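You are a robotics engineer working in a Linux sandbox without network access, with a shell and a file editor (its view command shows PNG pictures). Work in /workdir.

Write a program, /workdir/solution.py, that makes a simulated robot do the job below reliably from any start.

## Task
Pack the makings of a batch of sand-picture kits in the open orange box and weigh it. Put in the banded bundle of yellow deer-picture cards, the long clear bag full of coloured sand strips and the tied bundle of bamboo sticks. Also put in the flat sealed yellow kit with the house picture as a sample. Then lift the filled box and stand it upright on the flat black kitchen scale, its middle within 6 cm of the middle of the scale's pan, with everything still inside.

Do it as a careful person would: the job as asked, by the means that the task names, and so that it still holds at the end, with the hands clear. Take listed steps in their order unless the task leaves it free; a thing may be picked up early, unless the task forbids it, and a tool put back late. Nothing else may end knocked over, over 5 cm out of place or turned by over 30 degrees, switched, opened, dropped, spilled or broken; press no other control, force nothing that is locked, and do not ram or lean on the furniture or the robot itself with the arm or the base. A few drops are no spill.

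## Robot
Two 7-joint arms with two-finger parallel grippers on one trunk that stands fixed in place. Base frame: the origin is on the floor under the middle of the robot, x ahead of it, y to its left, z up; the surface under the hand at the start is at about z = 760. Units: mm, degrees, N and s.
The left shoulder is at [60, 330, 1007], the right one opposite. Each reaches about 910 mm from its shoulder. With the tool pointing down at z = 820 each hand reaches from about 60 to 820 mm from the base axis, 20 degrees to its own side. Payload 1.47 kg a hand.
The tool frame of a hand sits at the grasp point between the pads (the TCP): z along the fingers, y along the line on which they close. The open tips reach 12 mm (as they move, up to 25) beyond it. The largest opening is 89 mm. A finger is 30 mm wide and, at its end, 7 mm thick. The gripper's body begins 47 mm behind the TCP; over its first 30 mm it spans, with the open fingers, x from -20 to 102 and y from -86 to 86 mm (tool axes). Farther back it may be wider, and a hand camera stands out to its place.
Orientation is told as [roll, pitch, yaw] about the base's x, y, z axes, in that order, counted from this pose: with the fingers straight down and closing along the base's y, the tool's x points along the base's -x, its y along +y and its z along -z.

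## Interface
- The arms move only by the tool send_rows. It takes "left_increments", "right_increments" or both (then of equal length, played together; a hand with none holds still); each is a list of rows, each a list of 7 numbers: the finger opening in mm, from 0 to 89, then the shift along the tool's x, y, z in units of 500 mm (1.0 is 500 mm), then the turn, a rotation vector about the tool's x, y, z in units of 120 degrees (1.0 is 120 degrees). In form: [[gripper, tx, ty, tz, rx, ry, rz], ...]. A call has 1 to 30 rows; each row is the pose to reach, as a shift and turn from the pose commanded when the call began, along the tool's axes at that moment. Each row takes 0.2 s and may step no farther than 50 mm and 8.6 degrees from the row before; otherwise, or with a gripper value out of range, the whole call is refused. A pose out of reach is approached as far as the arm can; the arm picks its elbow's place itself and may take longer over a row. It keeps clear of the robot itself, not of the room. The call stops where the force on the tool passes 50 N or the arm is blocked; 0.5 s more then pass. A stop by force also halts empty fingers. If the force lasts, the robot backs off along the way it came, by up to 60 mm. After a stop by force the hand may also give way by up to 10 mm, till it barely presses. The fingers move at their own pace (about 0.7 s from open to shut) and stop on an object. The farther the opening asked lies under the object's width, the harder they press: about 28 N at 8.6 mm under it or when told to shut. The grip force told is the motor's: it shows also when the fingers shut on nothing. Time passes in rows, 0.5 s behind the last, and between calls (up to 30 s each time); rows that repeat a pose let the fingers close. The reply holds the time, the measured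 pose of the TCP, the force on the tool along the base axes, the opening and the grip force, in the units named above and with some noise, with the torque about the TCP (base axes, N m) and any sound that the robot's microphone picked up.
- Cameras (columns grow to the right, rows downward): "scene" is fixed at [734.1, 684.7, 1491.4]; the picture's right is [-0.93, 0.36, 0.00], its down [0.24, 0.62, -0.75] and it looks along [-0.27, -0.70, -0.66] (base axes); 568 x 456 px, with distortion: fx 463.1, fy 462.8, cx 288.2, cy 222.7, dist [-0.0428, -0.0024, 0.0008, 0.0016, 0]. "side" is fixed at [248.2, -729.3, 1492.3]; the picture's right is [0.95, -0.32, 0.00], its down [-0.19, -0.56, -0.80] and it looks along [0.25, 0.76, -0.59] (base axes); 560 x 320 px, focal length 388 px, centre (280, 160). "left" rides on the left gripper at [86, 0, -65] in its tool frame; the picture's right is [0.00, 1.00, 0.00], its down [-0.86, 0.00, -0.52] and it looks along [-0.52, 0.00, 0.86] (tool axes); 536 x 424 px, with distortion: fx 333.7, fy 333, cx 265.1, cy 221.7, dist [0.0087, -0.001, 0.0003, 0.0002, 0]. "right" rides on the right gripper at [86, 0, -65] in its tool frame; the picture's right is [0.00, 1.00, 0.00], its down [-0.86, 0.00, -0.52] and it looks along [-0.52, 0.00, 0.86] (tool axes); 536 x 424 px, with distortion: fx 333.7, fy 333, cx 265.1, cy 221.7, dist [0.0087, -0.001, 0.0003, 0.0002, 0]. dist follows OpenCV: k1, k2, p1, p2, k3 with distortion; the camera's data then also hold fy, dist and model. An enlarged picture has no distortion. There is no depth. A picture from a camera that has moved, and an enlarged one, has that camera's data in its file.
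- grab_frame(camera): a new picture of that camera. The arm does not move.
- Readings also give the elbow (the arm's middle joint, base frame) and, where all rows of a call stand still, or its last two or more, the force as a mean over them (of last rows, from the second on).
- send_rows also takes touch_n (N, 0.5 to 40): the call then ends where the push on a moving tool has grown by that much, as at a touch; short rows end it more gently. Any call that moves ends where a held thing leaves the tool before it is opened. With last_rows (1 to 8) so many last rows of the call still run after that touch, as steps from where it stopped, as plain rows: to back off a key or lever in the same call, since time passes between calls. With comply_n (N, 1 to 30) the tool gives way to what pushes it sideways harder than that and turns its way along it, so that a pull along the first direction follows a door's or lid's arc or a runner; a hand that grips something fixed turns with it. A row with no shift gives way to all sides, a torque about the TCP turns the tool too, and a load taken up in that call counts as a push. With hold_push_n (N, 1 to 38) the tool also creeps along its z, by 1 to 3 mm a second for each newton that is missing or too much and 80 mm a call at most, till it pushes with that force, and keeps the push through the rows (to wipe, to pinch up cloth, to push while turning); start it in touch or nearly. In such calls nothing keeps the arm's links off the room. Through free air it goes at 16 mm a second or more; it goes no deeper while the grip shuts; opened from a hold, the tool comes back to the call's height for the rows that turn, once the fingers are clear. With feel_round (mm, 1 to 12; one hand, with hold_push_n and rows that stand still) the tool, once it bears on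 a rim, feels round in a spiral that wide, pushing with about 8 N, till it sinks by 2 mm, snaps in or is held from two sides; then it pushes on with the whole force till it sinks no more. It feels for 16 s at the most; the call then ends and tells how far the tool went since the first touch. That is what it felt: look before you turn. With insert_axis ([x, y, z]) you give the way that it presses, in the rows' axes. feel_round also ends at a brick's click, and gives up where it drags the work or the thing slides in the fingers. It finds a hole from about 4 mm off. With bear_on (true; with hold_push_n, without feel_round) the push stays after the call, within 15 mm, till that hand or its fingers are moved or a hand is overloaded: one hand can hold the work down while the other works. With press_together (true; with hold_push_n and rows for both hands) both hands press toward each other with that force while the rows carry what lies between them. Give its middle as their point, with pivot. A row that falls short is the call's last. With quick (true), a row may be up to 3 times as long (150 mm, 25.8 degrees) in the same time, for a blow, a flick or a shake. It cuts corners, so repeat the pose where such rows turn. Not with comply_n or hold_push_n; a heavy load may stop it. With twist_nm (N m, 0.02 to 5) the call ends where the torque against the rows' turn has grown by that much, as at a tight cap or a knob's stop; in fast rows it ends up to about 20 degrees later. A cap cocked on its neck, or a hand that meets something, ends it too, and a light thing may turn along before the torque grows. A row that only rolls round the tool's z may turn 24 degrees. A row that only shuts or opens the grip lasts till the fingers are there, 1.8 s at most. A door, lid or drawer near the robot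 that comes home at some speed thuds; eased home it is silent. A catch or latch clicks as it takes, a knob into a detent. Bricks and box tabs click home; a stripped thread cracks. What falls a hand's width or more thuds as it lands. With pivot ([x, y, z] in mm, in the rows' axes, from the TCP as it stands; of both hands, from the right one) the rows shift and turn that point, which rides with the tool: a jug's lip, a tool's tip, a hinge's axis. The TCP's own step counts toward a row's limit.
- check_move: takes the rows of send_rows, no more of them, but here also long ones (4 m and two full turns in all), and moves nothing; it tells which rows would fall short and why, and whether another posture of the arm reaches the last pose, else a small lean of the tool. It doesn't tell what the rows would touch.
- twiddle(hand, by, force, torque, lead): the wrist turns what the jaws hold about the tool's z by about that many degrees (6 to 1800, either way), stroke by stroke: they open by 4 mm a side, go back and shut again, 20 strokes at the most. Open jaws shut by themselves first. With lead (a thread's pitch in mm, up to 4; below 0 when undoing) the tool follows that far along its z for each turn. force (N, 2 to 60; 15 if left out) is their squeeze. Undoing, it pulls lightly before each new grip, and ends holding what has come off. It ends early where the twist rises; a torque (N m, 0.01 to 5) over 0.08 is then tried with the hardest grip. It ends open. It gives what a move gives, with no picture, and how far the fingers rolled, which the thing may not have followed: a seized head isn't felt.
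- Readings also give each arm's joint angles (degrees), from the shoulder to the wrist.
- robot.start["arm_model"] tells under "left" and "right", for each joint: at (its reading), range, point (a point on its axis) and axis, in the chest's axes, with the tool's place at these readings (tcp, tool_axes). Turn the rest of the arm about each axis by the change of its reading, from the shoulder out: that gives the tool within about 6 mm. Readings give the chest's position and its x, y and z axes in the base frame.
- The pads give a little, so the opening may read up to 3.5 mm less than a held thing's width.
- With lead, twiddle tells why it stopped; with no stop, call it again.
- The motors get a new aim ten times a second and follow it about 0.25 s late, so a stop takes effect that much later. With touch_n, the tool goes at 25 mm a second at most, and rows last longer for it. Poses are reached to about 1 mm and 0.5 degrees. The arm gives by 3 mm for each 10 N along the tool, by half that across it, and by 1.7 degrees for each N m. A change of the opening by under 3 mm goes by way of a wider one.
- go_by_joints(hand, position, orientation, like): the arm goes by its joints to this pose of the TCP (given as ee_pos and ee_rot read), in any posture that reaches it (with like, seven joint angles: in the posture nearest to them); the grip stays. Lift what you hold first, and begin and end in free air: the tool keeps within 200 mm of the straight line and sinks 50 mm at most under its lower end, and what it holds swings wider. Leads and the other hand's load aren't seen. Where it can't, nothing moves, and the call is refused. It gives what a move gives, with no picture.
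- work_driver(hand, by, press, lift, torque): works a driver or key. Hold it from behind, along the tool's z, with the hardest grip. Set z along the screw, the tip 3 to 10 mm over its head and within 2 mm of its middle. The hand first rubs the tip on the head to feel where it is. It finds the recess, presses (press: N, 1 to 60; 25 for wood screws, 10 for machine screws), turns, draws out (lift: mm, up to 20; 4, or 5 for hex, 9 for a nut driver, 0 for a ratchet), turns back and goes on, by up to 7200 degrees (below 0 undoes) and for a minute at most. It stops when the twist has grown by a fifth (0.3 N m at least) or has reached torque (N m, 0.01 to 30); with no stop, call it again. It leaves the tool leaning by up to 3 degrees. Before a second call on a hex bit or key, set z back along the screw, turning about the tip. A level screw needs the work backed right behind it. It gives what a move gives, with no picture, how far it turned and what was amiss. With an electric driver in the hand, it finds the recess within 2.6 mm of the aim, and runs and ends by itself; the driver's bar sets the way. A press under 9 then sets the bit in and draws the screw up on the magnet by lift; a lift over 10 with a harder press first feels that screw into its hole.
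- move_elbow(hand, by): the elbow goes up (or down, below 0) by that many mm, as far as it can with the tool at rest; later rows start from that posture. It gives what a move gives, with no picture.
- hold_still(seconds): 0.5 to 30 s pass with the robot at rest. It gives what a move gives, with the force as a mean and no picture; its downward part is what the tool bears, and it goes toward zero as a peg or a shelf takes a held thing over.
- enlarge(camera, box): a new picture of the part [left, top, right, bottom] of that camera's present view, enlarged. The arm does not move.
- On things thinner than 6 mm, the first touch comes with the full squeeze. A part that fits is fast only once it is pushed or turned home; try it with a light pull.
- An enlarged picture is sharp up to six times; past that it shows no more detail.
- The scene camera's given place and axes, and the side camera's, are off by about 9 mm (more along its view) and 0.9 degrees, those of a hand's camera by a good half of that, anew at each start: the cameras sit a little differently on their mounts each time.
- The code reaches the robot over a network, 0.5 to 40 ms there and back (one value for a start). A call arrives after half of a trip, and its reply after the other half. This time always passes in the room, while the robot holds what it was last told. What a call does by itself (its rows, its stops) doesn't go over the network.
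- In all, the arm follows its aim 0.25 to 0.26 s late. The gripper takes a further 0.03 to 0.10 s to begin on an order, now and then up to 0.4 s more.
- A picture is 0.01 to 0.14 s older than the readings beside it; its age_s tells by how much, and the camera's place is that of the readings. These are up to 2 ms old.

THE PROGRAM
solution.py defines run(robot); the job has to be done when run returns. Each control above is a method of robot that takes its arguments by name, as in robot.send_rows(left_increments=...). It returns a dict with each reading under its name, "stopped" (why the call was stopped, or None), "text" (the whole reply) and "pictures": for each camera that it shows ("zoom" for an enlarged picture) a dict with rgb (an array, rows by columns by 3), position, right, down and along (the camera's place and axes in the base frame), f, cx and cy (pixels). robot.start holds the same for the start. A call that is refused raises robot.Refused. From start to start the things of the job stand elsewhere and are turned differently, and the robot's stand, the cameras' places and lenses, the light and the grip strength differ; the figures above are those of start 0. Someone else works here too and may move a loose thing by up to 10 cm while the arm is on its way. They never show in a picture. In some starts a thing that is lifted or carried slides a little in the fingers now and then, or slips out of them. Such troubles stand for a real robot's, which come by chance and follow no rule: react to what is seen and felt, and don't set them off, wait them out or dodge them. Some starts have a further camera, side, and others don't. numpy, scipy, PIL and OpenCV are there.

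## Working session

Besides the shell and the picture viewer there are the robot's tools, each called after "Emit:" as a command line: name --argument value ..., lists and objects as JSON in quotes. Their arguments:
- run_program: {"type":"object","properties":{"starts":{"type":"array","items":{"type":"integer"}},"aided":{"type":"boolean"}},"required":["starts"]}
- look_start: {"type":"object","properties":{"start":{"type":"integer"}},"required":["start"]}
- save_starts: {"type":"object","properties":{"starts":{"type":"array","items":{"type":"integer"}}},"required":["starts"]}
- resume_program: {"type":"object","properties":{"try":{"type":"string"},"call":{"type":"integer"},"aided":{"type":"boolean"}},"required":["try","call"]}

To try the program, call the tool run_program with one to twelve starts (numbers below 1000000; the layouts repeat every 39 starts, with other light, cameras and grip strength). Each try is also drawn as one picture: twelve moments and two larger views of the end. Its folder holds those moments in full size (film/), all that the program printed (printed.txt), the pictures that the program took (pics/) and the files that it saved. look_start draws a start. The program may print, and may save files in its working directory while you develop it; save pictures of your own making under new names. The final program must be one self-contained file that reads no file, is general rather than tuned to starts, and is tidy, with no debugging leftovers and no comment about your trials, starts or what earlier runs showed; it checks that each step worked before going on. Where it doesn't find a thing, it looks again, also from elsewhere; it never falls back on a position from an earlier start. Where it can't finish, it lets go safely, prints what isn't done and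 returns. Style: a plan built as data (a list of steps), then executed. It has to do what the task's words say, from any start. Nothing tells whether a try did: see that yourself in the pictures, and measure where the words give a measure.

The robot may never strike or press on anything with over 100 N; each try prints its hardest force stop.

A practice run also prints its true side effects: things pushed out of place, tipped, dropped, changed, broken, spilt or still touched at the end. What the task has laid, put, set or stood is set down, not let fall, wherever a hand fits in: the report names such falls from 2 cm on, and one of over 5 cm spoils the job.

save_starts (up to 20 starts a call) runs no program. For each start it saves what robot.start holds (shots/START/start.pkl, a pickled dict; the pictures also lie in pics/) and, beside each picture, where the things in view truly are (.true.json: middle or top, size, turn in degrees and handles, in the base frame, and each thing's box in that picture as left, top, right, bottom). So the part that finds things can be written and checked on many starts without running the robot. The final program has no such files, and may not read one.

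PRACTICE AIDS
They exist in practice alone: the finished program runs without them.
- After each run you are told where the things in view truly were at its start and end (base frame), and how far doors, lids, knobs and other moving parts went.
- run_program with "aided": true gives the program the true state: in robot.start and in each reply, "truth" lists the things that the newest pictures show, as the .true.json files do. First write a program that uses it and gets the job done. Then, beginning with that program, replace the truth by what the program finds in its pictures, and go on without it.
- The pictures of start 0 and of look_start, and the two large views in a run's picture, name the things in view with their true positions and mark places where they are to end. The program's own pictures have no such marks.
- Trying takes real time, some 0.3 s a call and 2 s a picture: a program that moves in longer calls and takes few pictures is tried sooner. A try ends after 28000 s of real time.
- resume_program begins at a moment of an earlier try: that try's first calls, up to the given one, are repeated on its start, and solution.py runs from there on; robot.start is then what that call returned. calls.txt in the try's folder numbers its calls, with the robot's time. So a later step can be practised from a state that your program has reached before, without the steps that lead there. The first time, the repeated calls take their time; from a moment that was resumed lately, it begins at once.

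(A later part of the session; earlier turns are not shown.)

```bash
cd /workdir && cat src/e_finding.py src/d_camera.py
```

```text
# ---------------------------------------------------------------- finding the things

WORKSPACE = np.array([[230.0, -560.0], [940.0, 600.0]])
HOUSE = [[(-31, 5), (-6, 29), (25, 4), (-28, 4)], [(19, 4), (19, -29), (-28, -29)],
         [(-23.6, -29), (-23.6, -7.6), (-11.6, -7.6), (-11.6, -29)],
         [(-4, -5), (12.4, -5), (12.4, -19), (-4, -19), (-4, -5)]]


def ring(length, width, radius, z, trust=1.0, x=0.0):
    """A level rectangle with round corners, as rows of x, y, z and how well this edge shows."""
    angles = np.radians(np.add.outer([0, 90, 180, 270], [0, 22.5, 45, 67.5, 90]))
    signs = np.array([[1, 1], [-1, 1], [-1, -1], [1, -1]])[:, None]
    flat = signs * [length / 2 - radius, width / 2 - radius] + radius * np.stack([np.cos(angles), np.sin(angles)], -1)
    return np.column_stack([flat.reshape(-1, 2) + [x, 0], np.full((20, 2), [z, trust])])


SHAPE = {                                # the coloured part of each thing
    "cards": np.vstack([ring(119, 78, 1, 9), ring(118, 78, 1, -7, 0.4)]),
    "bag": np.vstack([ring(149, 65, 3, 6), ring(141, 60, 3, -2, 0.5)]),
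    "sticks": np.vstack([ring(28, 28, 14, 27), ring(23, 23, 11.5, -31)]),
    "kit": ring(117, 76, 1, -2.5, x=-4.0),
    "box": np.vstack([ring(249, 189, 26, 54.5), ring(249, 189, 26, 49), ring(219, 163, 20, -52, 0.1)]),
    "scale": np.vstack([ring(219, 169, 22, 6), ring(217, 167, 22, -4)]),
}


def hues(view, low, high, saturation, value=40):
    return ((view.hue - low) % 360 < (high - low) % 360) & (view.saturation > saturation) & (view.value > value)


def pods(view):
    return hues(view, 335, 6, 0.25, 80) | hues(view, 100, 155, 0.22, 70) | hues(view, 205, 240, 0.25, 90)


def disc(radius):
    return cv2.getStructuringElement(cv2.MORPH_ELLIPSE, (2 * max(round(radius), 1) + 1,) * 2)


def colour_mask(view, name):
    if name == "box":
        return hues(view, 10, 31, 0.45, 55) | hues(view, 31, 42, 0.45, 190)
    if name == "scale":
        return (view.value < 64) & (view.saturation < 0.3)
    if name == "sticks":
        return np.where(view.box, hues(view, 15, 45, 0.45, 20) & view.speckled, hues(view, 24, 42, 0.35))
    if name == "bag":
        return pods(view)
    return hues(view, 49, 75, 0.18 if name == "kit" else 0.22, 70)


@dataclass
class Blob:
    """A patch of a thing's colour in a view, with the points of its convex outline that are real edge."""
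    view: View
    clear: np.ndarray    # where the thing could show
    mask: np.ndarray
    gap: float           # how many pixels from the mask a point of the outline may lie and be real

    @cached_property
    def hull(self):
        return footprint(self.view, self.mask, TABLE)[0]

    @cached_property
    def edge(self):
        points, away = along(self.hull)[0], cv2.distanceTransform(1 - self.mask, cv2.DIST_L2, 3)
        return points[(sample(cv2.erode(self.clear, disc(2)), points) > 0) & (sample(away, points) < self.gap)]

    def trimmed(self, points):
        """Without a small part that juts out beyond these points, as a neighbour of like colour does."""
        stray = self.mask & ~cv2.dilate(self.view.silhouette(points), disc(6))
        if not 0 < stray.sum() < 0.1 * cv2.contourArea(self.hull.astype(np.float32)):
            return self
        clear = self.clear & ~cv2.dilate(stray, disc(8))
        rest = Blob(self.view, clear, self.mask & clear, self.gap)
        return rest if rest.mask.any() and len(rest.edge) > 20 else self


def along(polygon):
    """Points a pixel apart round a polygon, and the index of the side that each lies on."""
    closed = np.vstack([polygon, polygon[:1]])
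    ends = np.concatenate([[0], np.cumsum(np.linalg.norm(np.diff(closed, axis=0), axis=1))])
    at = np.arange(0, ends[-1], max(1.0, ends[-1] / 3000))
    points = np.column_stack([np.interp(at, ends, closed[:, 0]), np.interp(at, ends, closed[:, 1])])
    return points, np.searchsorted(ends, at, "right") - 1


def sample(image, pixels):
    """The image at these pixels; 0 outside it."""
    x, y = np.round(pixels).astype(int).T
    inside = (x >= 0) & (y >= 0) & (x < image.shape[1]) & (y < image.shape[0])
    return np.where(inside, image[y * inside, x * inside], 0)


def footprint(view, mask, height):
    """A mask's convex outline in the picture, and where that lies on a level plane."""
    hull = cv2.convexHull(cv2.findNonZero(mask))[:, 0].astype(float)
    return hull, view.at_height(hull, height)[:, :2].astype(np.float32)


def broad_parts(view, mask):
    """The connected parts of a mask that are much larger than a sand pod."""
    count, labels, stats, _ = cv2.connectedComponentsWithStats(mask)
    parts = [mask & (labels == label) for label in range(1, count) if stats[label, cv2.CC_STAT_AREA] > 40]
    return [part for part in parts if cv2.contourArea(footprint(view, part, TABLE + 20)[1]) > 900]


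def groups(view, name, mask, per_mm):
    """Masks of the pieces that may belong to one thing. The band parts the cards in two; the bag is all pods."""
    if name == "bag":
        mask = mask & ~cv2.dilate(cv2.morphologyEx(mask, cv2.MORPH_OPEN, disc(17 * per_mm)), disc(4))
    halves = broad_parts(view, mask) if name == "cards" else []
    if name == "cards":
        mask = sum(halves, 0 * mask)
    count, labels = cv2.connectedComponents(cv2.dilate(mask, disc({"cards": 14, "bag": 9}.get(name, 2) * per_mm)))
    if name == "bag":
        mask = mask | hues(view, 42, 56, 0.42, 90)
    for label in range(1, count):
        yield mask & (labels == label)
        near = [half for half in halves if half[labels == label].any()]
        if len(near) > 2:
            yield from (first | second for first, second in combinations(near, 2))


def blobs(view, name, zone="outside"):
    """Patches in the view, inside the box, outside it or anywhere, that by colour, size and place may be this thing."""
    per_mm = view.focal / np.linalg.norm(view.at_height(view.centre, TABLE + 20) - view.eye)
    clear = view.clear
    if name != "box" and zone != "anywhere":
        clear = clear & (view.opening if zone == "inside" else ~view.box)
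    if name == "scale":
        clear = clear & ~cv2.dilate(view.box, disc(20 * per_mm))
    solid = name in ("scale", "box") or (name == "sticks" and zone == "inside")
    mask = colour_mask(view, name).astype(np.uint8) & clear
    mask = cv2.morphologyEx(mask, cv2.MORPH_OPEN, disc(4 * per_mm if solid else 1))
    found = []
    for group in groups(view, name, mask, per_mm):
        if cv2.countNonZero(group) < 40:
            continue
        flat = footprint(view, group, TABLE + SIZE[name][2] * 0.7)[1]
        share = cv2.contourArea(flat) / np.prod(SIZE[name][:2])
        at_hand = np.all((WORKSPACE[0] < flat.mean(0)) & (flat.mean(0) < WORKSPACE[1]))
        blob = Blob(view, clear, group, 7 * per_mm if name == "bag" else 2)
        if at_hand and 0.2 < share < (8 if name == "sticks" else 3.5) and len(blob.edge) > 20:
            found.append(blob)
    return found


def shape_outline(view, name, pose):
    """The outline that a thing at this pose would have: corners, and how well each side shows."""
    pixels = view.project(apply(pose, SHAPE[name][:, :3]))
    order = cv2.convexHull(pixels.astype(np.float32), returnPoints=False)[:, 0]
    trust = SHAPE[name][order, 3]
    return pixels[order], np.minimum(trust, np.roll(trust, -1))


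def edge_misses(blob, name, pose, every=1):
    """How many pixels each edge point lies outside that outline, and the trust in the side it is at."""
    polygon, trust = shape_outline(blob.view, name, pose)
    normals = unit((np.roll(polygon, -1, 0) - polygon)[:, ::-1] * [1, -1])
    beyond = blob.edge[::every] @ normals.T - np.sum(polygon * normals, -1) - 0.4
    return beyond.max(-1), trust[beyond.argmax(-1)]


def settle(name, seen, start, free=False):
    """The pose near start that best fits the blobs; it keeps its height and slant unless free."""
    def pose(p):
        p = np.concatenate([p, np.zeros(6 - len(p))])
        return shift(*(start[:3, 3] + p[[0, 1, 3]])) @ spin(p[[4, 5, 2]]) @ shift(*-start[:3, 3]) @ start

    def misses(p, scale):
        parts = [edge_misses(blob, name, pose(p), 1 + len(blob.edge) // 120) for blob in seen]
        return np.concatenate([softened(miss, scale) * np.sqrt(trust) for miss, trust in parts] + [p / 30 / scale])

    p = np.zeros(6 if free else 3)
    for scale in (12.0, 3.0, 1.2):
        p = least_squares(lambda q: misses(q - 100, scale), p + 100, diff_step=5e-4, ftol=1e-3, max_nfev=25).x - 100
    return pose(p)


def agreement(blob, name, pose):
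    """The shares of the whole outline and of its visible part that the blob bears out, less any excess."""
    view = blob.view
    miss, trust = edge_misses(blob, name, pose)
    per_mm = view.focal / np.linalg.norm(pose[:3, 3] - view.eye)
    slack = 1.0 + per_mm * {"bag": 2.5, "sticks": 3.0}.get(name, 1.2)
    borne = np.sum(trust * (np.abs(miss) < slack)) - 2 * np.sum(trust * (miss > 2.5 * slack))
    polygon, sides = shape_outline(view, name, pose)
    points, side = along(polygon)
    return borne / sides[side].sum(), borne / (np.sum(sides[side] * sample(blob.clear, points)) + 10)


def fit(name, blob, start):
    """The pose near start for a blob, with its shares; a stray part is left out where the rest then fits well."""
    pose = settle(name, [blob], start)
    rest = blob.trimmed(apply(pose, SHAPE[name][:, :3]))
    if rest is not blob:
        better = settle(name, [rest], pose)
        if agreement(rest, name, better)[0] > 0.7:
            blob, pose = rest, better
    return (pose, *agreement(blob, name, pose))


def guesses(blob, name, height):
    """Rough poses for a level thing with its middle at this height that shows as the blob, perhaps in part."""
    if name == "sticks":
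        flat = blob.view.at_height(blob.hull, height)
        return [shift(*(flat.min(0) + flat.max(0)) / 2)]
    flat = blob.view.at_height(blob.edge, height + SIZE[name][2] * 0.35)[:, :2]
    middle, extent, angle = cv2.minAreaRect(flat.astype(np.float32))
    poses = []
    for quarter in (0, 1):
        spare = (np.ptp(SHAPE[name][:, :2], axis=0) - np.roll(extent, quarter)) / 2
        offsets = [[0.0] if abs(s) < 6 else [-s, s] for s in spare]
        poses += [shift(*middle, height) @ turn("z", angle + 90 * quarter) @ shift(x, y) for x, y in product(*offsets)]
    return sorted(poses, key=lambda pose: np.mean(np.abs(softened(edge_misses(blob, name, pose)[0], 5.0))))


def patch(view, image, pose, half):
    """The mean of an image over a rectangle on a plane, and None if the rectangle is mostly hidden."""
    clear = view.flatten(view.clear, pose, half, 1.5)[0] > 0
    return view.flatten(image.astype(np.float32), pose, half, 1.5)[0][clear].mean() if clear.mean() > 0.4 else None


def house_contrast(view, pose):
    """How dark the kit is where the lines of the house picture belong, against its dark lines in general."""
    lines = np.vstack([polyline(line, 2.0) for line in HOUSE])
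    face = view.flatten(view.value, pose @ shift(z=-1.5), (50, 40), 0.5)[0]
    ridges = cv2.morphologyEx(face, cv2.MORPH_BLACKHAT, disc(7)) / (np.median(face) + 1)
    spots = (lines + [50, 40]) / 0.5
    darkest = max(np.median(sample(ridges, spots + [x, y])) for x in range(-4, 5) for y in range(-4, 5))
    return darkest / (np.percentile(ridges, 90) + 0.02)


def recognise(view, name, pose):
    """The pose the right way round, if what lies there bears this thing's marks; else None."""
    ways = [pose, pose @ shift(2 * SHAPE[name][:, 0].mean()) @ turn("z", 180)]
    top = shift(z=SIZE[name][2] / 2)
    if name == "kit":
        contrasts = [house_contrast(view, way) for way in ways]
        best = ways[int(np.argmax(contrasts))]
        strip = patch(view, pods(view), best @ shift(*KIT_STRIP) @ top, (8, 26))
        return best if max(contrasts) > max(0.65, 1.8 * min(contrasts)) and (strip is None or strip > 0.15) else None
    if name == "scale":
        lights = [patch(view, view.value > 100, way @ shift(-86) @ top, (11, 28)) or 0.0 for way in ways]
        return ways[int(np.argmax(lights))] if max(lights) > min(lights) + 0.4 else None
    if name == "cards":
        band, *halves = (patch(view, view.saturation, pose @ shift(x) @ top, (6, 30)) for x in (0, -24, 24))
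        return pose if band is not None and band < 0.85 * min(filter(None, halves), default=0) else None
    if name == "bag":
        return pose if (patch(view, pods(view), pose @ top, (70, 30)) or 0.0) > 0.2 else None
    return pose


def spot(view, name, prior=None):
    """A thing that lies on the table, or as at the prior pose, from one view.

    Gives its pose and the shares of its whole and of its visible outline that were seen.
    """
    best = (None, 0.0, 0.0)
    for blob in blobs(view, name, "anywhere" if prior is not None and Thing(name, prior).perched else "outside"):
        for start in ([] if prior is None else [prior]) + guesses(blob, name, TABLE + SIZE[name][2] / 2)[:3]:
            pose, whole, visible = fit(name, blob, start)
            if visible > 0.4 and whole > best[1] + 0.05:
                pose = recognise(view, name, pose)
                best = best if pose is None else (pose, whole, visible)
            if visible > 0.85:
                break
    return best


def meeting_point(seen):
    """The point nearest to the lines of sight through the middles of the blobs."""
    rays = [unit(blob.view.pose[:3, :3] @ blob.view.slopes(along(blob.hull)[0].mean(0))) for blob in seen]
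    across = [np.eye(3) - np.outer(ray, ray) for ray in rays]
    return np.linalg.solve(sum(across) + 1e-6 * np.eye(3), sum(a @ blob.view.eye for a, blob in zip(across, seen)))


def resolve(views, name, near, zone):
    """How a thing near a point lies, whichever way that is, from views from several sides.

    Gives its pose, the share of its visible outline that was seen, and whether it bears the thing's marks.
    """
    seen = [min(found, key=lambda blob: np.linalg.norm(blob.hull.mean(0) - blob.view.project(near)))
            for found in (blobs(view, name, zone) for view in views) if found]
    if len(seen) < 2:
        return None, 0.0, False
    middle = meeting_point(seen)
    middle[2] = np.clip(middle[2], TABLE + SIZE[name].min() / 2, TABLE + 130)
    _, extent, angle = cv2.minAreaRect(seen[0].view.at_height(seen[0].hull, middle[2])[:, :2].astype(np.float32))
    lengthwise = shift(*middle) @ turn("z", angle + 90 * (extent[1] > extent[0]))
    if name == "sticks":
        starts = [lengthwise @ turn("y", tilt) for tilt in (0, 90, 180, 270)]
    else:
        starts = guesses(seen[0], name, middle[2])[:2] + [lengthwise @ turn("x", tilt) for tilt in (45, -45)]
        starts += [lengthwise @ turn("z", quarter) @ turn("y", tilt) for quarter in (0, 90) for tilt in (40, -40)]

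    def borne_out(pose):
        return np.mean([agreement(blob, name, pose)[1] for blob in seen])

    pose = max((settle(name, seen, start, free=True) for start in starts), key=borne_out)
    if pose[2, 2] < 0 and name != "sticks":
        pose = pose @ turn("x", 180)
    thing = Thing(name, pose)
    on_table, on_rim = TABLE + thing.size[2] / 2 + np.array([0, SIZE["box"][2]])
    for height in (on_rim if thing.bottom > TABLE + 90 else on_table, max(on_table, thing.middle[2])):
        level = settle(name, seen, thing.laid(shift(*thing.middle[:2], height) @ turn("z", heading(thing.pose))).frame)
        if borne_out(level) > 0.88 * borne_out(pose):
            pose = level
            break
    marked = [way for way in (recognise(blob.view, name, pose) for blob in seen) if way is not None]
    shares = sorted(agreement(blob, name, pose)[1] for blob in seen)
    return (marked or [pose])[0], np.mean(shares[-2:]), bool(marked)


def area_in_box(view, name):
    """How many square mm of the thing's colour show in the box."""
    mask = colour_mask(view, name).astype(np.uint8) & view.opening & view.clear
    mask = cv2.morphologyEx(mask, cv2.MORPH_OPEN, disc(2))
    return mask.sum() * ((view.eye[2] - TABLE - 30) / view.focal) ** 2
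# ---------------------------------------------------------------- cameras

CAMERA_AT = np.array([86.0, 0.0, -65.0])
CAMERA_SLANT = 31.2


def view_pose(hand, target, reach, twist, lean, towards, box):
    """A tool pose whose camera sees a point from this far, as near as may be to the wished direction.

    The line of sight leans from the vertical by lean, towards the heading towards; to a point beside
    the box it keeps off the box.
    """
    wished = lean * np.array([np.cos(np.radians(towards)), np.sin(np.radians(towards))])
    aim = inv(shift(*CAMERA_AT) @ turn("y", -CAMERA_SLANT + 7) @ shift(z=reach))

    def tools(p):
        return shift(*target) @ turn("y", -p[:, 0]) @ turn("x", p[:, 1]) @ turn("z", p[:, 2]) @ DOWN @ aim

    def score(p):
        tool = tools(p)
        margin = np.minimum(comfort(hand, tool), tool[:, 2, 3] - SAFE + 20)
        value = np.minimum(margin, 20) + 2 * np.minimum(margin - 8, 0) - 0.3 * np.maximum(slant(tool) - 32, 0)
        value -= 0.2 * np.linalg.norm(p[:, :2] - wished, axis=-1)
        if box and not box.covers(target):
            sight = np.array([[0, 0, -0.5], [0, 0, -1.0]]) * box.size[2]
            value += 0.4 * np.minimum(block_gap(tool @ inv(aim), sight, box.pose, box.size * [1, 1, 30]) - 35, 0)
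        return value if twist is None else value - 0.05 * np.abs(wrap(p[:, 2] - twist))

    return tools(search(score, [(-60, 60), (-60, 60), (-180, 180)], 1500, 6)[0][None])[0]


def table_colour(rgb):
    """The colour of the near-white table top in a picture."""
    pixels = cv2.blur(rgb, (3, 3))[::4, ::4].reshape(-1, 3)
    pale = pixels[(pixels.min(-1) > 0.78 * pixels.max(-1)) & (pixels.max(-1) < 252) & (pixels.max(-1) > 70)]
    if len(pale) < 300:
        return np.full(3, 200.0, np.float32)
    brightness = pale.sum(-1)
    return np.median(pale[brightness >= np.median(brightness)], 0)


class View:
    """A picture, freed of distortion and colour cast, with the pose of its camera (z along the view)."""

    def __init__(self, picture):
        self.told = np.eye(4)
        self.told[:3] = np.column_stack([picture[key] for key in ("right", "down", "along", "position")])
        self.pose = self.told
        self.focal = picture["f"]
        self.centre = np.array([picture["cx"], picture["cy"]])
        lens, ideal = (np.array([[self.focal, 0, self.centre[0]], [0, fy, self.centre[1]], [0, 0, 1]])
                       for fy in (picture.get("fy", self.focal), self.focal))
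        rgb = np.asarray(picture["rgb"], np.uint8)
        self.shape = rgb.shape[:2]
        maps = cv2.initUndistortRectifyMap(lens, np.array(picture.get("dist", [0.0] * 5), float), None, ideal,
                                           self.shape[::-1], cv2.CV_32FC1)
        rgb = cv2.remap(rgb, *maps, cv2.INTER_CUBIC, borderMode=cv2.BORDER_REPLICATE).astype(np.float32)
        self.rgb = rgb * (200 / table_colour(rgb))
        smooth = cv2.GaussianBlur(self.rgb, (0, 0), 0.7)
        self.hue, self.saturation, self.value = cv2.split(cv2.cvtColor(smooth, cv2.COLOR_RGB2HSV))
        self.clear = np.zeros(self.shape, np.uint8)
        self.clear[3:-3, 3:-3] = 1
        self.box = self.opening = np.zeros(self.shape, np.uint8)

    @property
    def eye(self):
        return self.pose[:3, 3]

    @cached_property
    def bare_table(self):
        pale = ((self.saturation < 0.14) & (self.value > 90)).astype(np.float32)
        return cv2.blur(pale, (19, 19)) > 0.93

    @cached_property
    def speckled(self):
        """Where the picture has fine light and dark marks, as neither a plain face nor an edge has."""
        grey = cv2.GaussianBlur(self.rgb[..., 1], (0, 0), 0.5)
        marks = np.minimum(*(cv2.blur(cv2.morphologyEx(grey, kind, disc(2)), (5, 5))
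                             for kind in (cv2.MORPH_TOPHAT, cv2.MORPH_BLACKHAT)))
        return marks > 1.0 + 2 * np.median(marks)

    def project(self, points):
        local = (points - self.eye) @ self.pose[:3, :3]
        return self.centre + self.focal * local[..., :2] / np.maximum(local[..., 2:], 10.0)

    def slopes(self, pixels):
        flat = (np.asarray(pixels, float) - self.centre) / self.focal
        return np.concatenate([flat, np.ones_like(flat[..., :1])], -1)

    def at_height(self, pixels, height):
        rays = self.slopes(pixels) @ self.pose[:3, :3].T
        return self.eye + rays * (height - self.eye[2]) / np.minimum(rays[..., 2:], -0.02)

    def silhouette(self, points):
        mask = np.zeros(self.shape, np.uint8)
        pixels = np.clip(self.project(points), -5000, 5000)
        return cv2.fillConvexPoly(mask, cv2.convexHull(np.round(pixels).astype(np.int32)), 1)

    def hide(self, parts):
        """Mark what these convex parts, given by points, may cover."""
        for points in parts:
            ahead = points[(points - self.eye) @ self.pose[:3, 2] > 25]
            if len(ahead) > 2:
                self.clear[cv2.dilate(self.silhouette(ahead), np.ones((21, 21))) > 0] = 0

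    def mark_box(self, box):
        """Note where the box and its opening are in the picture."""
        self.box = cv2.dilate(self.silhouette(apply(box.pose, SHAPE["box"][:, :3])), disc(3))
        self.opening = self.silhouette(apply(box.pose, ring(*2 * BOX_INSIDE - 4, 18, box.size[2] / 2)[:, :3]))

    def flatten(self, image, plane, half, step):
        """The image as it falls on a plane: rows run along the plane's y and columns along its x."""
        x, y = np.meshgrid(*(np.arange(-h, h + step / 2, step) for h in half))
        points = apply(plane, np.stack([x, y, 0 * x], -1))
        pixels = self.project(points).astype(np.float32)
        return cv2.remap(image, pixels[..., 0], pixels[..., 1], cv2.INTER_LINEAR), points


def matches(first, second, step=1.25, half=11, reach=14):
    """Pixels at which two views show the same small patch near the table."""
    middle = (first.at_height(first.centre, TABLE) + second.at_height(second.centre, TABLE)) / 2
    flats, usable = [], True
    for view in (first, second):
        grey, points = view.flatten(view.rgb.mean(-1), shift(*middle), (380, 380), step)
        flats.append(cv2.GaussianBlur(grey, (0, 0), 1.2) - cv2.GaussianBlur(grey, (0, 0), 6.0))
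        usable = usable & (view.flatten(view.clear, shift(*middle), (380, 380), step)[0] > 0)
    room = 2 * (half + reach) + 1
    usable = cv2.erode(usable.astype(np.uint8), np.ones((room, room)), borderValue=0)
    spots = cv2.goodFeaturesToTrack(flats[0], 150, 0.005, 8, mask=usable, blockSize=7)
    pairs = []
    for x, y in ([] if spots is None else spots[:, 0].astype(int)):
        patch = flats[0][y - half:y + half + 1, x - half:x + half + 1]
        around = flats[1][y - half - reach:y + half + reach + 1, x - half - reach:x + half + reach + 1]
        likeness = cv2.matchTemplate(around, patch, cv2.TM_CCOEFF_NORMED)
        _, best, _, (u, v) = cv2.minMaxLoc(likeness)
        if best < 0.85 or not 0 < min(u, v) <= max(u, v) < 2 * reach:
            continue
        peak = likeness[v - 1:v + 2, u - 1:u + 2]
        slope = np.array([peak[1, 2] - peak[1, 0], peak[2, 1] - peak[0, 1]]) / 2
        cross = (peak[2, 2] + peak[0, 0] - peak[0, 2] - peak[2, 0]) / 4
        bend = np.array([[peak[1, 2] + peak[1, 0] - 2 * best, cross], [cross, peak[2, 1] + peak[0, 1] - 2 * best]])
        sharpest, bluntest = np.linalg.eigvalsh(bend)
        if bluntest < min(-0.015, 0.3 * sharpest):
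            moved = np.append(np.array([u, v]) - reach - np.linalg.solve(bend, slope), 0) * step
            pairs.append([first.project(points[y, x]), second.project(points[y, x] + moved)])
    return np.array(pairs).reshape(-1, 2, 2)


def softened(misses, scale):
    """Residuals that grow only slowly beyond the scale, so that outliers weigh little."""
    return np.sign(misses) * np.sqrt(np.log1p((misses / scale) ** 2))


def calibrate(views):
    """How a hand's camera really sits on its mount, or None if the views have too little in common.

    Rays to the same patch have to meet, and for a patch of bare table they meet at the table's height.
    """
    ends, bare = [[], []], []
    for i, first in enumerate(views):
        for second in views[i + 1:]:
            pairs = matches(first, second)
            bare += [first.bare_table[round(y), round(x)] for x, y in pairs[:, 0]]
            for side, view in enumerate((first, second)):
                ends[side] += [(view.told, slope) for slope in view.slopes(pairs[:, side])]
    if len(bare) < 40:
        return None
    ends = [[np.array(part) for part in zip(*side)] for side in ends]

    def mount(p):
        return shift(*p[:3]) @ spin(p[3:])

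    def differences(p):
        """Between the two rays to each patch: in where they meet the table, and in how they lean."""
        found = []
        for told, slopes in ends:
            poses = told @ mount(p)
            rays = np.einsum("nij,nj->ni", poses[:, :3, :3], slopes)
            lean = rays[:, :2] / rays[:, 2:]
            found.append(np.array([poses[:, :2, 3] + lean * (TABLE - poses[:, 2:3, 3]), lean]))
        return found[1] - found[0]

    def misses(p, parallax, scale):
        apart = differences(p)[0]
        doubt = np.hypot(1, np.where(bare, 0.0, 150.0) * np.linalg.norm(parallax, axis=-1))
        along = np.sum(apart * unit(parallax), -1) / doubt
        across = np.sum(apart[:, ::-1] * [1, -1] * unit(parallax), -1)
        return np.concatenate([softened(along, scale), softened(across, scale), p / [4, 4, 4, 0.5, 0.5, 0.5]])

    p = np.zeros(6)
    for scale in (6.0, 2.0, 1.0, 0.5):
        p = least_squares(misses, p, args=(differences(p)[1], scale), x_scale=[1, 1, 1, 0.1, 0.1, 0.1]).x
    return mount(p)
```

```bash
cd /workdir && cat src/a_geometry.py src/c_motion.py
```

```text
"""Pack the makings of a batch of sand-picture kits in the orange box and stand it on the scale.

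Lengths are in mm and angles in degrees, in the base frame. A pose is a 4 x 4 matrix. A thing's
frame sits at its middle, with x along its length and z up when it lies the usual way.
"""
from copy import copy
from dataclasses import dataclass
from functools import cached_property, lru_cache
from itertools import combinations, product

import cv2
import numpy as np
from scipy.optimize import least_squares
from scipy.spatial.transform import Rotation


@dataclass(frozen=True)
class Step:
    action: str
    thing: str
    words: str
    needs: tuple = ()


SURVEY = Step("survey", "", "find the things on the table")
PACKING = (
    Step("pack", "cards", "put the bundle of deer cards in the box", (SURVEY,)),
    Step("pack", "bag", "put the bag of sand strips in the box", (SURVEY,)),
    Step("pack", "sticks", "put the bundle of bamboo sticks in the box", (SURVEY,)),
    Step("pack", "kit", "put the sealed house kit in the box", (SURVEY,)),
)
PLAN = [SURVEY, *PACKING, Step("weigh", "box", "stand the filled box on the scale", PACKING)]
ROUNDS, ATTEMPTS = 2, 10

# ---------------------------------------------------------------- the robot and the things

TABLE = 760.0
HANDS = ("left", "right")
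SIDE = {"left": 1.0, "right": -1.0}
SHOULDER = {"left": np.array([60.0, 330.0, 1007.0]), "right": np.array([60.0, -330.0, 1007.0])}
UPPER_ARM, FOREARM, FOREARM_BEND = 297.7, 351.2, 12.75
WRIST_OFFSET, WRIST_TO_TCP = 76.0, 247.0
WIDEST = 89.0

SIZE = {
    "cards": np.array([118.0, 77.0, 20.0]),
    "bag": np.array([158.0, 77.0, 24.0]),
    "sticks": np.array([31.0, 31.0, 64.0]),
    "kit": np.array([136.0, 92.0, 7.0]),
    "box": np.array([250.0, 190.0, 110.0]),
    "scale": np.array([220.0, 170.0, 18.0]),
}
BOX_INSIDE = np.array([114.0, 84.0])     # half the clear length and width
BOX_FLOOR = 3.0
BOX_LIP = 10.0                           # thickness of the rim
KIT_SLAB = 3.0                           # the kit is a thin slab with a raised strip of sand pods,
KIT_STRIP = np.array([-40.0, -5.0])      # which is the only part of it that the jaws can span
KIT_STRIP_SIZE = np.array([28.0, 57.0])

PAN_OFFSET = 18.0                        # from the scale's middle to its pan's, away from the display


class Trouble(Exception):
    """An attempt did not work out; the step may look again and retry."""


class Impasse(Trouble):
    """Another attempt is of no use as things stand."""


# ---------------------------------------------------------------- geometry

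def shift(x=0.0, y=0.0, z=0.0):
    x, y, z = np.broadcast_arrays(x, y, z)
    out = np.tile(np.eye(4), x.shape + (1, 1))
    out[..., :3, 3] = np.stack([x, y, z], -1)
    return out


def turn(axis, degrees):
    angle = np.radians(degrees)
    i, j = {"x": (1, 2), "y": (2, 0), "z": (0, 1)}[axis]
    out = np.tile(np.eye(4), np.shape(angle) + (1, 1))
    out[..., i, i] = out[..., j, j] = np.cos(angle)
    out[..., j, i] = np.sin(angle)
    out[..., i, j] = -np.sin(angle)
    return out


def spin(rotvec):
    out = np.eye(4)
    out[:3, :3] = Rotation.from_rotvec(rotvec, degrees=True).as_matrix()
    return out


DOWN = turn("y", 180.0)
RANDOM = np.random.default_rng(0)


def inv(pose):
    return np.linalg.inv(pose)


def apply(pose, points):
    return points @ np.swapaxes(pose[..., :3, :3], -1, -2) + pose[..., None, :3, 3]


def unit(vector):
    return vector / (np.linalg.norm(vector, axis=-1, keepdims=True) + 1e-9)


def wrap(degrees, period=360.0):
    return (degrees + period / 2) % period - period / 2


def heading(pose):
    return np.degrees(np.arctan2(pose[..., 1, 0], pose[..., 0, 0]))


def angle_between(a, b):
    return np.degrees(Rotation.from_matrix(a[:3, :3].T @ b[:3, :3]).magnitude())


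def slant(pose):
    return np.degrees(np.arccos(np.clip(np.abs(pose[..., 2, 2]), 0, 1)))


def distance(a, b):
    return np.linalg.norm(a[:3, 3] - b[:3, 3])


def corners(size):
    return np.array([[x, y, z] for x in (-0.5, 0.5) for y in (-0.5, 0.5) for z in (-0.5, 0.5)]) * size


def polyline(points, spacing=14.0):
    points = np.array(points, float)
    parts = [np.linspace(a, b, int(np.ceil(np.linalg.norm(b - a) / spacing)), endpoint=False)
             for a, b in zip(points, points[1:])]
    return np.vstack(parts + [points[-1:]])


def outline(size):
    """Points round the bottom and the top of a block."""
    x, y, z = size / 2
    return np.vstack([polyline([(x, y, h), (-x, y, h), (-x, -y, h), (x, -y, h), (x, y, h)], 30)[:-1]
                      for h in (-z, z)])


def tip_reach(opening):
    """How far the fingertips stand beyond the TCP; they swing on a 55 mm link."""
    return np.sqrt(55.0 ** 2 - (opening / 2 - 9.0) ** 2) - 29.9


def hand_parts(opening):
    """The hand as convex parts in the tool frame, each given by lines of points on its edges."""
    y, tip = opening / 2, tip_reach(opening)
    link = (np.interp(opening, [0, 30, 77, 89], [56, 65, 82, 86]),
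            np.interp(opening, [0, 30, 77, 89], [-38, -46, -62, -68]))
    parts = []
    for s in (-1, 1):
        parts.append([[(16 * e, s * y, tip), (16 * e, s * (y + 7), tip), (12 * e, s * (y + 12), tip - 9),
                       (15 * e, s * (y + 12), tip - 38), (14 * e, s * (y + 17), tip - 46)] for e in (-1, 1)])
        parts.append([[(8 * e, s * (y + 17), tip - 46), (8 * e, s * link[0], link[1]), (8 * e, s * 52, -85)]
                      for e in (-1, 1)])
    parts.append([[(e * 21, s * 44, -47), (e * 33, s * 42, -115), (e * 37, s * 30, -150), (e * 30, s * 36, -200)]
                  for e in (-1, 1) for s in (-1, 1)]
                 + [[(e * 22, 0, -47), (e * 38, 0, -150), (e * 40, 0, -200)] for e in (-1, 1)]
                 + [[(0, s * 52, -47), (0, s * 52, -200)] for s in (-1, 1)])
    parts.append([[(74, s * 14, -77), (96, s * 14, -65), (109, s * 14, -86), (89, s * 14, -99)] for s in (-1, 1)]
                 + [[(74, 0, -82), (36, 0, -114)]])
    parts.append([[(-32, s * 17, -80), (-57, s * 17, -80), (-57, s * 17, -120)] for s in (-1, 1)])
    return [np.vstack([polyline(line) for line in part]) for part in parts]


@lru_cache(maxsize=None)
def hand_points(opening):
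    return np.vstack(hand_parts(opening))


def coordinates(poses, points, frame):
    """x, y and z in the given frame of points that ride on poses; each has a row for every pose."""
    relative = (inv(frame) @ poses).astype(np.float32)
    points = np.vstack([points.T, np.ones(len(points))]).astype(np.float32)
    return (relative[..., i, :] @ points for i in range(3))


def block_gap(poses, points, block, size):
    """Least distance from the points on each pose to a block; below 0 where they are in it."""
    x, y, z = (np.abs(c) - float(half) for c, half in zip(coordinates(poses, points, block), size / 2))
    outside = np.sqrt(np.maximum(x, 0) ** 2 + np.maximum(y, 0) ** 2 + np.maximum(z, 0) ** 2)
    return (outside + np.minimum(np.maximum(np.maximum(x, y), z), 0)).min(-1)


def wall_gap(poses, points, box, either_side=False):
    """Least distance from the points on each pose to the box's walls and rim, from inside or from either side."""
    x, y, z = coordinates(poses, points, box)
    gap = np.minimum(float(BOX_INSIDE[0]) - np.abs(x), float(BOX_INSIDE[1]) - np.abs(y))
    if either_side:
        gap = np.maximum(gap, -gap - BOX_LIP)
    return np.maximum(gap, z - float(SIZE["box"][2] / 2)).min(-1)


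def arm_margins(hand, tool):
    """For tool poses: spare reach, the wrist's bend, and the roll of the last joint (elbow up)."""
    axis = tool[..., :3, 2]
    to_wrist = tool[..., :3, 3] - WRIST_TO_TCP * axis - SHOULDER[hand]
    across = unit(to_wrist - np.sum(to_wrist * axis, -1, keepdims=True) * axis)
    to_wrist = to_wrist - WRIST_OFFSET * across
    span = np.linalg.norm(to_wrist, axis=-1)
    dip = np.arccos(np.clip((FOREARM ** 2 + span ** 2 - UPPER_ARM ** 2) / (2 * FOREARM * span), -1, 1))
    slope = np.arcsin(to_wrist[..., 2] / span) - dip - np.radians(FOREARM_BEND)
    level = unit(to_wrist * [1, 1, 0])
    forearm = level * np.cos(slope)[..., None] + np.sin(slope)[..., None] * [0, 0, 1]
    bend = np.degrees(np.arctan2(np.sum(forearm * across, -1), np.sum(forearm * axis, -1)))
    roll = np.degrees(np.arctan2(np.sum(forearm * tool[..., :3, 1], -1), np.sum(forearm * tool[..., :3, 0], -1)))
    return UPPER_ARM + FOREARM - span, bend, roll


def comfort(hand, tool):
    """How far tool poses lie inside what the arm does well, on a scale like a clearance in mm."""
    spare, bend, roll = arm_margins(hand, tool)
    crossing = (SIDE[hand] * tool[..., 1, 3] + 230) / 3
    return np.min([spare - 3, bend - 4, (160 - np.abs(roll)) / 2, crossing], axis=0)


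def search(score, ranges, count=3000, rounds=8):
    """The parameters within ranges that score best: sample widely, then breed the best samples."""
    low, high = np.array(ranges, float).T
    samples = RANDOM.uniform(low, high, (count, len(low)))
    values = score(samples)
    for spread in np.geomspace(0.12, 0.01, rounds):
        best = np.argsort(-values)[:count // 50]
        young = np.repeat(samples[best], 12, 0)
        young = np.clip(young + RANDOM.normal(size=young.shape) * spread * (high - low), low, high)
        samples, values = np.vstack([samples[best], young]), np.concatenate([values[best], score(young)])
    return samples[np.argmax(values)], values.max()
# ---------------------------------------------------------------- moving the arms

SAFE = TABLE + 165.0     # at this height of the TCP an empty hand clears everything on the table
AT_EASE = [-29, -20, 0, 120, 0, 80, -149]


def split(tool):
    """A tool's orientation as a twist about the vertical, then a tilt (rotation vector) from straight down."""
    upright = tool @ DOWN
    *_, z, w = Rotation.from_matrix(upright[:3, :3]).as_quat()
    twist = np.degrees(2 * np.arctan2(z, w))
    return twist, Rotation.from_matrix((turn("z", -twist) @ upright)[:3, :3]).as_rotvec(degrees=True)


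def bearing(hand, tool):
    x, y, _ = tool[:3, 3] - SHOULDER[hand]
    return np.degrees(np.arctan2(y, x))


def eased(count):
    """Fractions of a way, with a gentle start and end; no step is longer than 1 / count."""
    steps = np.array([0.3, 0.7] + [1.0] * max(count - 2, 0) + [0.7, 0.3])
    return np.cumsum(steps) / steps.sum()


def straight(start, end, step):
    """Poses along the straight way between two poses that differ little in orientation."""
    rotvec = Rotation.from_matrix(end[:3, :3] @ start[:3, :3].T).as_rotvec(degrees=True)
    count = int(np.ceil(max(distance(start, end) / step, np.linalg.norm(rotvec) / 5)))
    poses = []
    for share in eased(count):
        pose = spin(rotvec * share) @ start
        pose[:3, 3] = start[:3, 3] + share * (end[:3, 3] - start[:3, 3])
        poses.append(pose)
    return poses


def sweep(hand, start, end, step=40.0, swing=6.5, roll=None):
    """Poses along a way through free air that turns the wrist the way round that its last joint allows."""
    (twist0, tilt0), (twist1, tilt1) = split(start), split(end)
    middle0 = bearing(hand, start) + (0.0 if roll is None else SIDE[hand] * roll) + 180
    middle1 = bearing(hand, end) + 180
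    twist0, twist1 = middle0 + wrap(twist0 - middle0), middle1 + wrap(twist1 - middle1)
    swung = np.hypot(twist1 - twist0, np.linalg.norm(tilt1 - tilt0))
    poses = []
    for share in eased(int(np.ceil(max(distance(start, end) / step, swung / swing)))):
        pose = turn("z", twist0 + share * (twist1 - twist0)) @ spin(tilt0 + share * (tilt1 - tilt0)) @ DOWN
        pose[:3, 3] = start[:3, 3] + share * (end[:3, 3] - start[:3, 3])
        short = np.clip(15 - arm_margins(hand, pose)[0], 0, 400 * min(share, 1 - share))
        pose[:3, 3] -= short * unit((pose[:3, 3] - SHOULDER[hand]) * [1, 1, 0])
        poses.append(pose)
    return poses


def chain(hand, tools, **pace):
    """Poses along a way through several tool poses."""
    return [pose for start, end in zip(tools, tools[1:]) for pose in sweep(hand, start, end, **pace)]


def within_steps(start, poses):
    """The same way, with poses put in wherever a step would be too long for one row."""
    out = []
    for pose in poses:
        if distance(start, pose) > 46 or angle_between(start, pose) > 8:
            out += straight(start, pose, 40)
        else:
            out.append(pose)
        start = pose
    return out


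class Arms:
    """Moves in the base frame, on top of the robot's rows."""

    def __init__(self, robot):
        self.robot = robot
        self.readings = dict(robot.start)
        self.jaws = {hand: WIDEST for hand in HANDS}

    def pose(self, hand):
        roll, pitch, yaw = self.readings[hand + "_ee_rot"]
        return shift(*self.readings[hand + "_ee_pos"]) @ turn("z", yaw) @ turn("y", pitch) @ turn("x", roll) @ DOWN

    def width(self, hand):
        return self.readings[hand + "_grip_width"]

    def parts(self, hand):
        """The hand and the forearm as convex parts in the base frame; the fingers come first."""
        tool = self.pose(hand)
        joints = [apply(tool, np.array([[0, 0, -WRIST_TO_TCP]]))[0], self.readings[hand + "_elbow"]]
        forearm = np.vstack([corners(np.full(3, 130.0)) + joint for joint in joints])
        return [apply(tool, part) for part in hand_parts(self.width(hand))] + [forearm]

    def squeezes(self, hand):
        return self.readings[hand + "_finger_force"] > 8 and self.width(hand) > 3

    def rows(self, hand, poses):
        steps = inv(self.pose(hand)) @ np.array(poses)
        turns = Rotation.from_matrix(steps[:, :3, :3]).as_rotvec(degrees=True)
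        for before, now in zip(turns, turns[1:]):
            now[:] = min(now, now - 360 * unit(now), key=lambda way_round: np.linalg.norm(way_round - before))
        rows = np.column_stack([np.full(len(steps), self.jaws[hand]), steps[:, :3, 3] / 500, turns / 120])
        return {hand + "_increments": rows.tolist()}

    def send(self, **arguments):
        reply = self.robot.send_rows(**arguments)
        self.readings.update(reply)
        return reply["stopped"]

    def follow(self, hand, poses, **options):
        """Run through poses; gives the reason if the robot stopped on the way."""
        while poses:
            here = self.pose(hand)
            poses = within_steps(here, poses)
            count = next((i for i, pose in enumerate(poses) if i == 30 or angle_between(here, pose) > 170), len(poses))
            stopped = self.send(**self.rows(hand, poses[:count]), **options)
            if stopped:
                return stopped
            poses = poses[count:]
        return None

    def run(self, hand, poses, **options):
        """Run through poses, all the way."""
        stopped = self.follow(hand, poses, **options)
        if stopped:
            raise Trouble(f"the {hand} arm {stopped}")
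        if distance(self.pose(hand), poses[-1]) > 8 or angle_between(self.pose(hand), poses[-1]) > 5:
            raise Trouble(f"the {hand} arm fell short")

    def way(self, hand, goal, height=SAFE, **pace):
        """From here to a pose in free air: straight up to the given height if need be, then across."""
        here = self.pose(hand)
        above = shift(z=max(0.0, height - here[2, 3])) @ here
        rise = straight(here, above, 30) if distance(here, above) > 3 else []
        return rise + sweep(hand, above, goal, roll=self.readings[hand + "_joint angles"][6], **pace)

    def can_follow(self, hand, poses):
        picked = np.unique(np.linspace(0, len(poses) - 1, 30).round().astype(int))
        try:
            reply = self.robot.check_move(**self.rows(hand, [poses[i] for i in picked]))
        except self.robot.Refused:
            return False
        return "would fall short" not in reply["text"]

    def rise(self, hand):
        """Draw an empty hand straight up out of whatever it is in; it opens with its next move."""
        here = self.pose(hand)
        if here[2, 3] < SAFE - 25:
            self.follow(hand, straight(here, shift(z=SAFE - here[2, 3]) @ here, 16))
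        self.jaws[hand] = WIDEST

    def go(self, hand, goal):
        """Take an empty hand to a pose in free air."""
        if abs(self.readings[hand + "_joint angles"][2]) > 75:
            self.park(hand)
        if distance(self.pose(hand), goal) > 3 or angle_between(self.pose(hand), goal) > 2:
            self.run(hand, self.way(hand, goal))

    def park(self, hand):
        """Take an empty hand aside, with its elbow up."""
        position, yaw = [330.0, SIDE[hand] * 480, 1080.0], SIDE[hand] * 60
        goal = shift(*position) @ turn("z", yaw) @ DOWN
        if self.pose(hand)[2, 3] < TABLE + 260:
            self.follow(hand, self.way(hand, goal))
        if distance(self.pose(hand), goal) > 5 or abs(self.readings[hand + "_joint angles"][2]) > 40:
            try:
                reply = self.robot.go_by_joints(hand=hand, position=position, orientation=[0, 0, yaw], like=AT_EASE)
                self.readings.update(reply)
            except self.robot.Refused:
                self.follow(hand, self.way(hand, goal))

    def feel(self, hand, goal, force, step=5.0):
        """Move straight towards a pose and stop at a touch; tells whether there was one."""
        return self.follow(hand, straight(self.pose(hand), goal, step), touch_n=force)

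    def lower(self, hand, goal, beyond, force):
        """Let a hand down to a pose, or by beyond past it, until it touches; gives its height over that pose."""
        touched = self.pose(hand)[2, 3] > goal[2, 3] + 10 and self.feel(hand, shift(z=8) @ goal, force + 0.5)
        if not touched:
            self.feel(hand, shift(z=-beyond) @ goal, force, 2.0)
        return self.pose(hand)[2, 3] - goal[2, 3]

    def grip(self, hand, opening):
        self.jaws[hand] = float(np.clip(opening, 0, WIDEST))
        return self.send(**{hand + "_increments": [[self.jaws[hand], 0, 0, 0, 0, 0, 0]] * 4})
```

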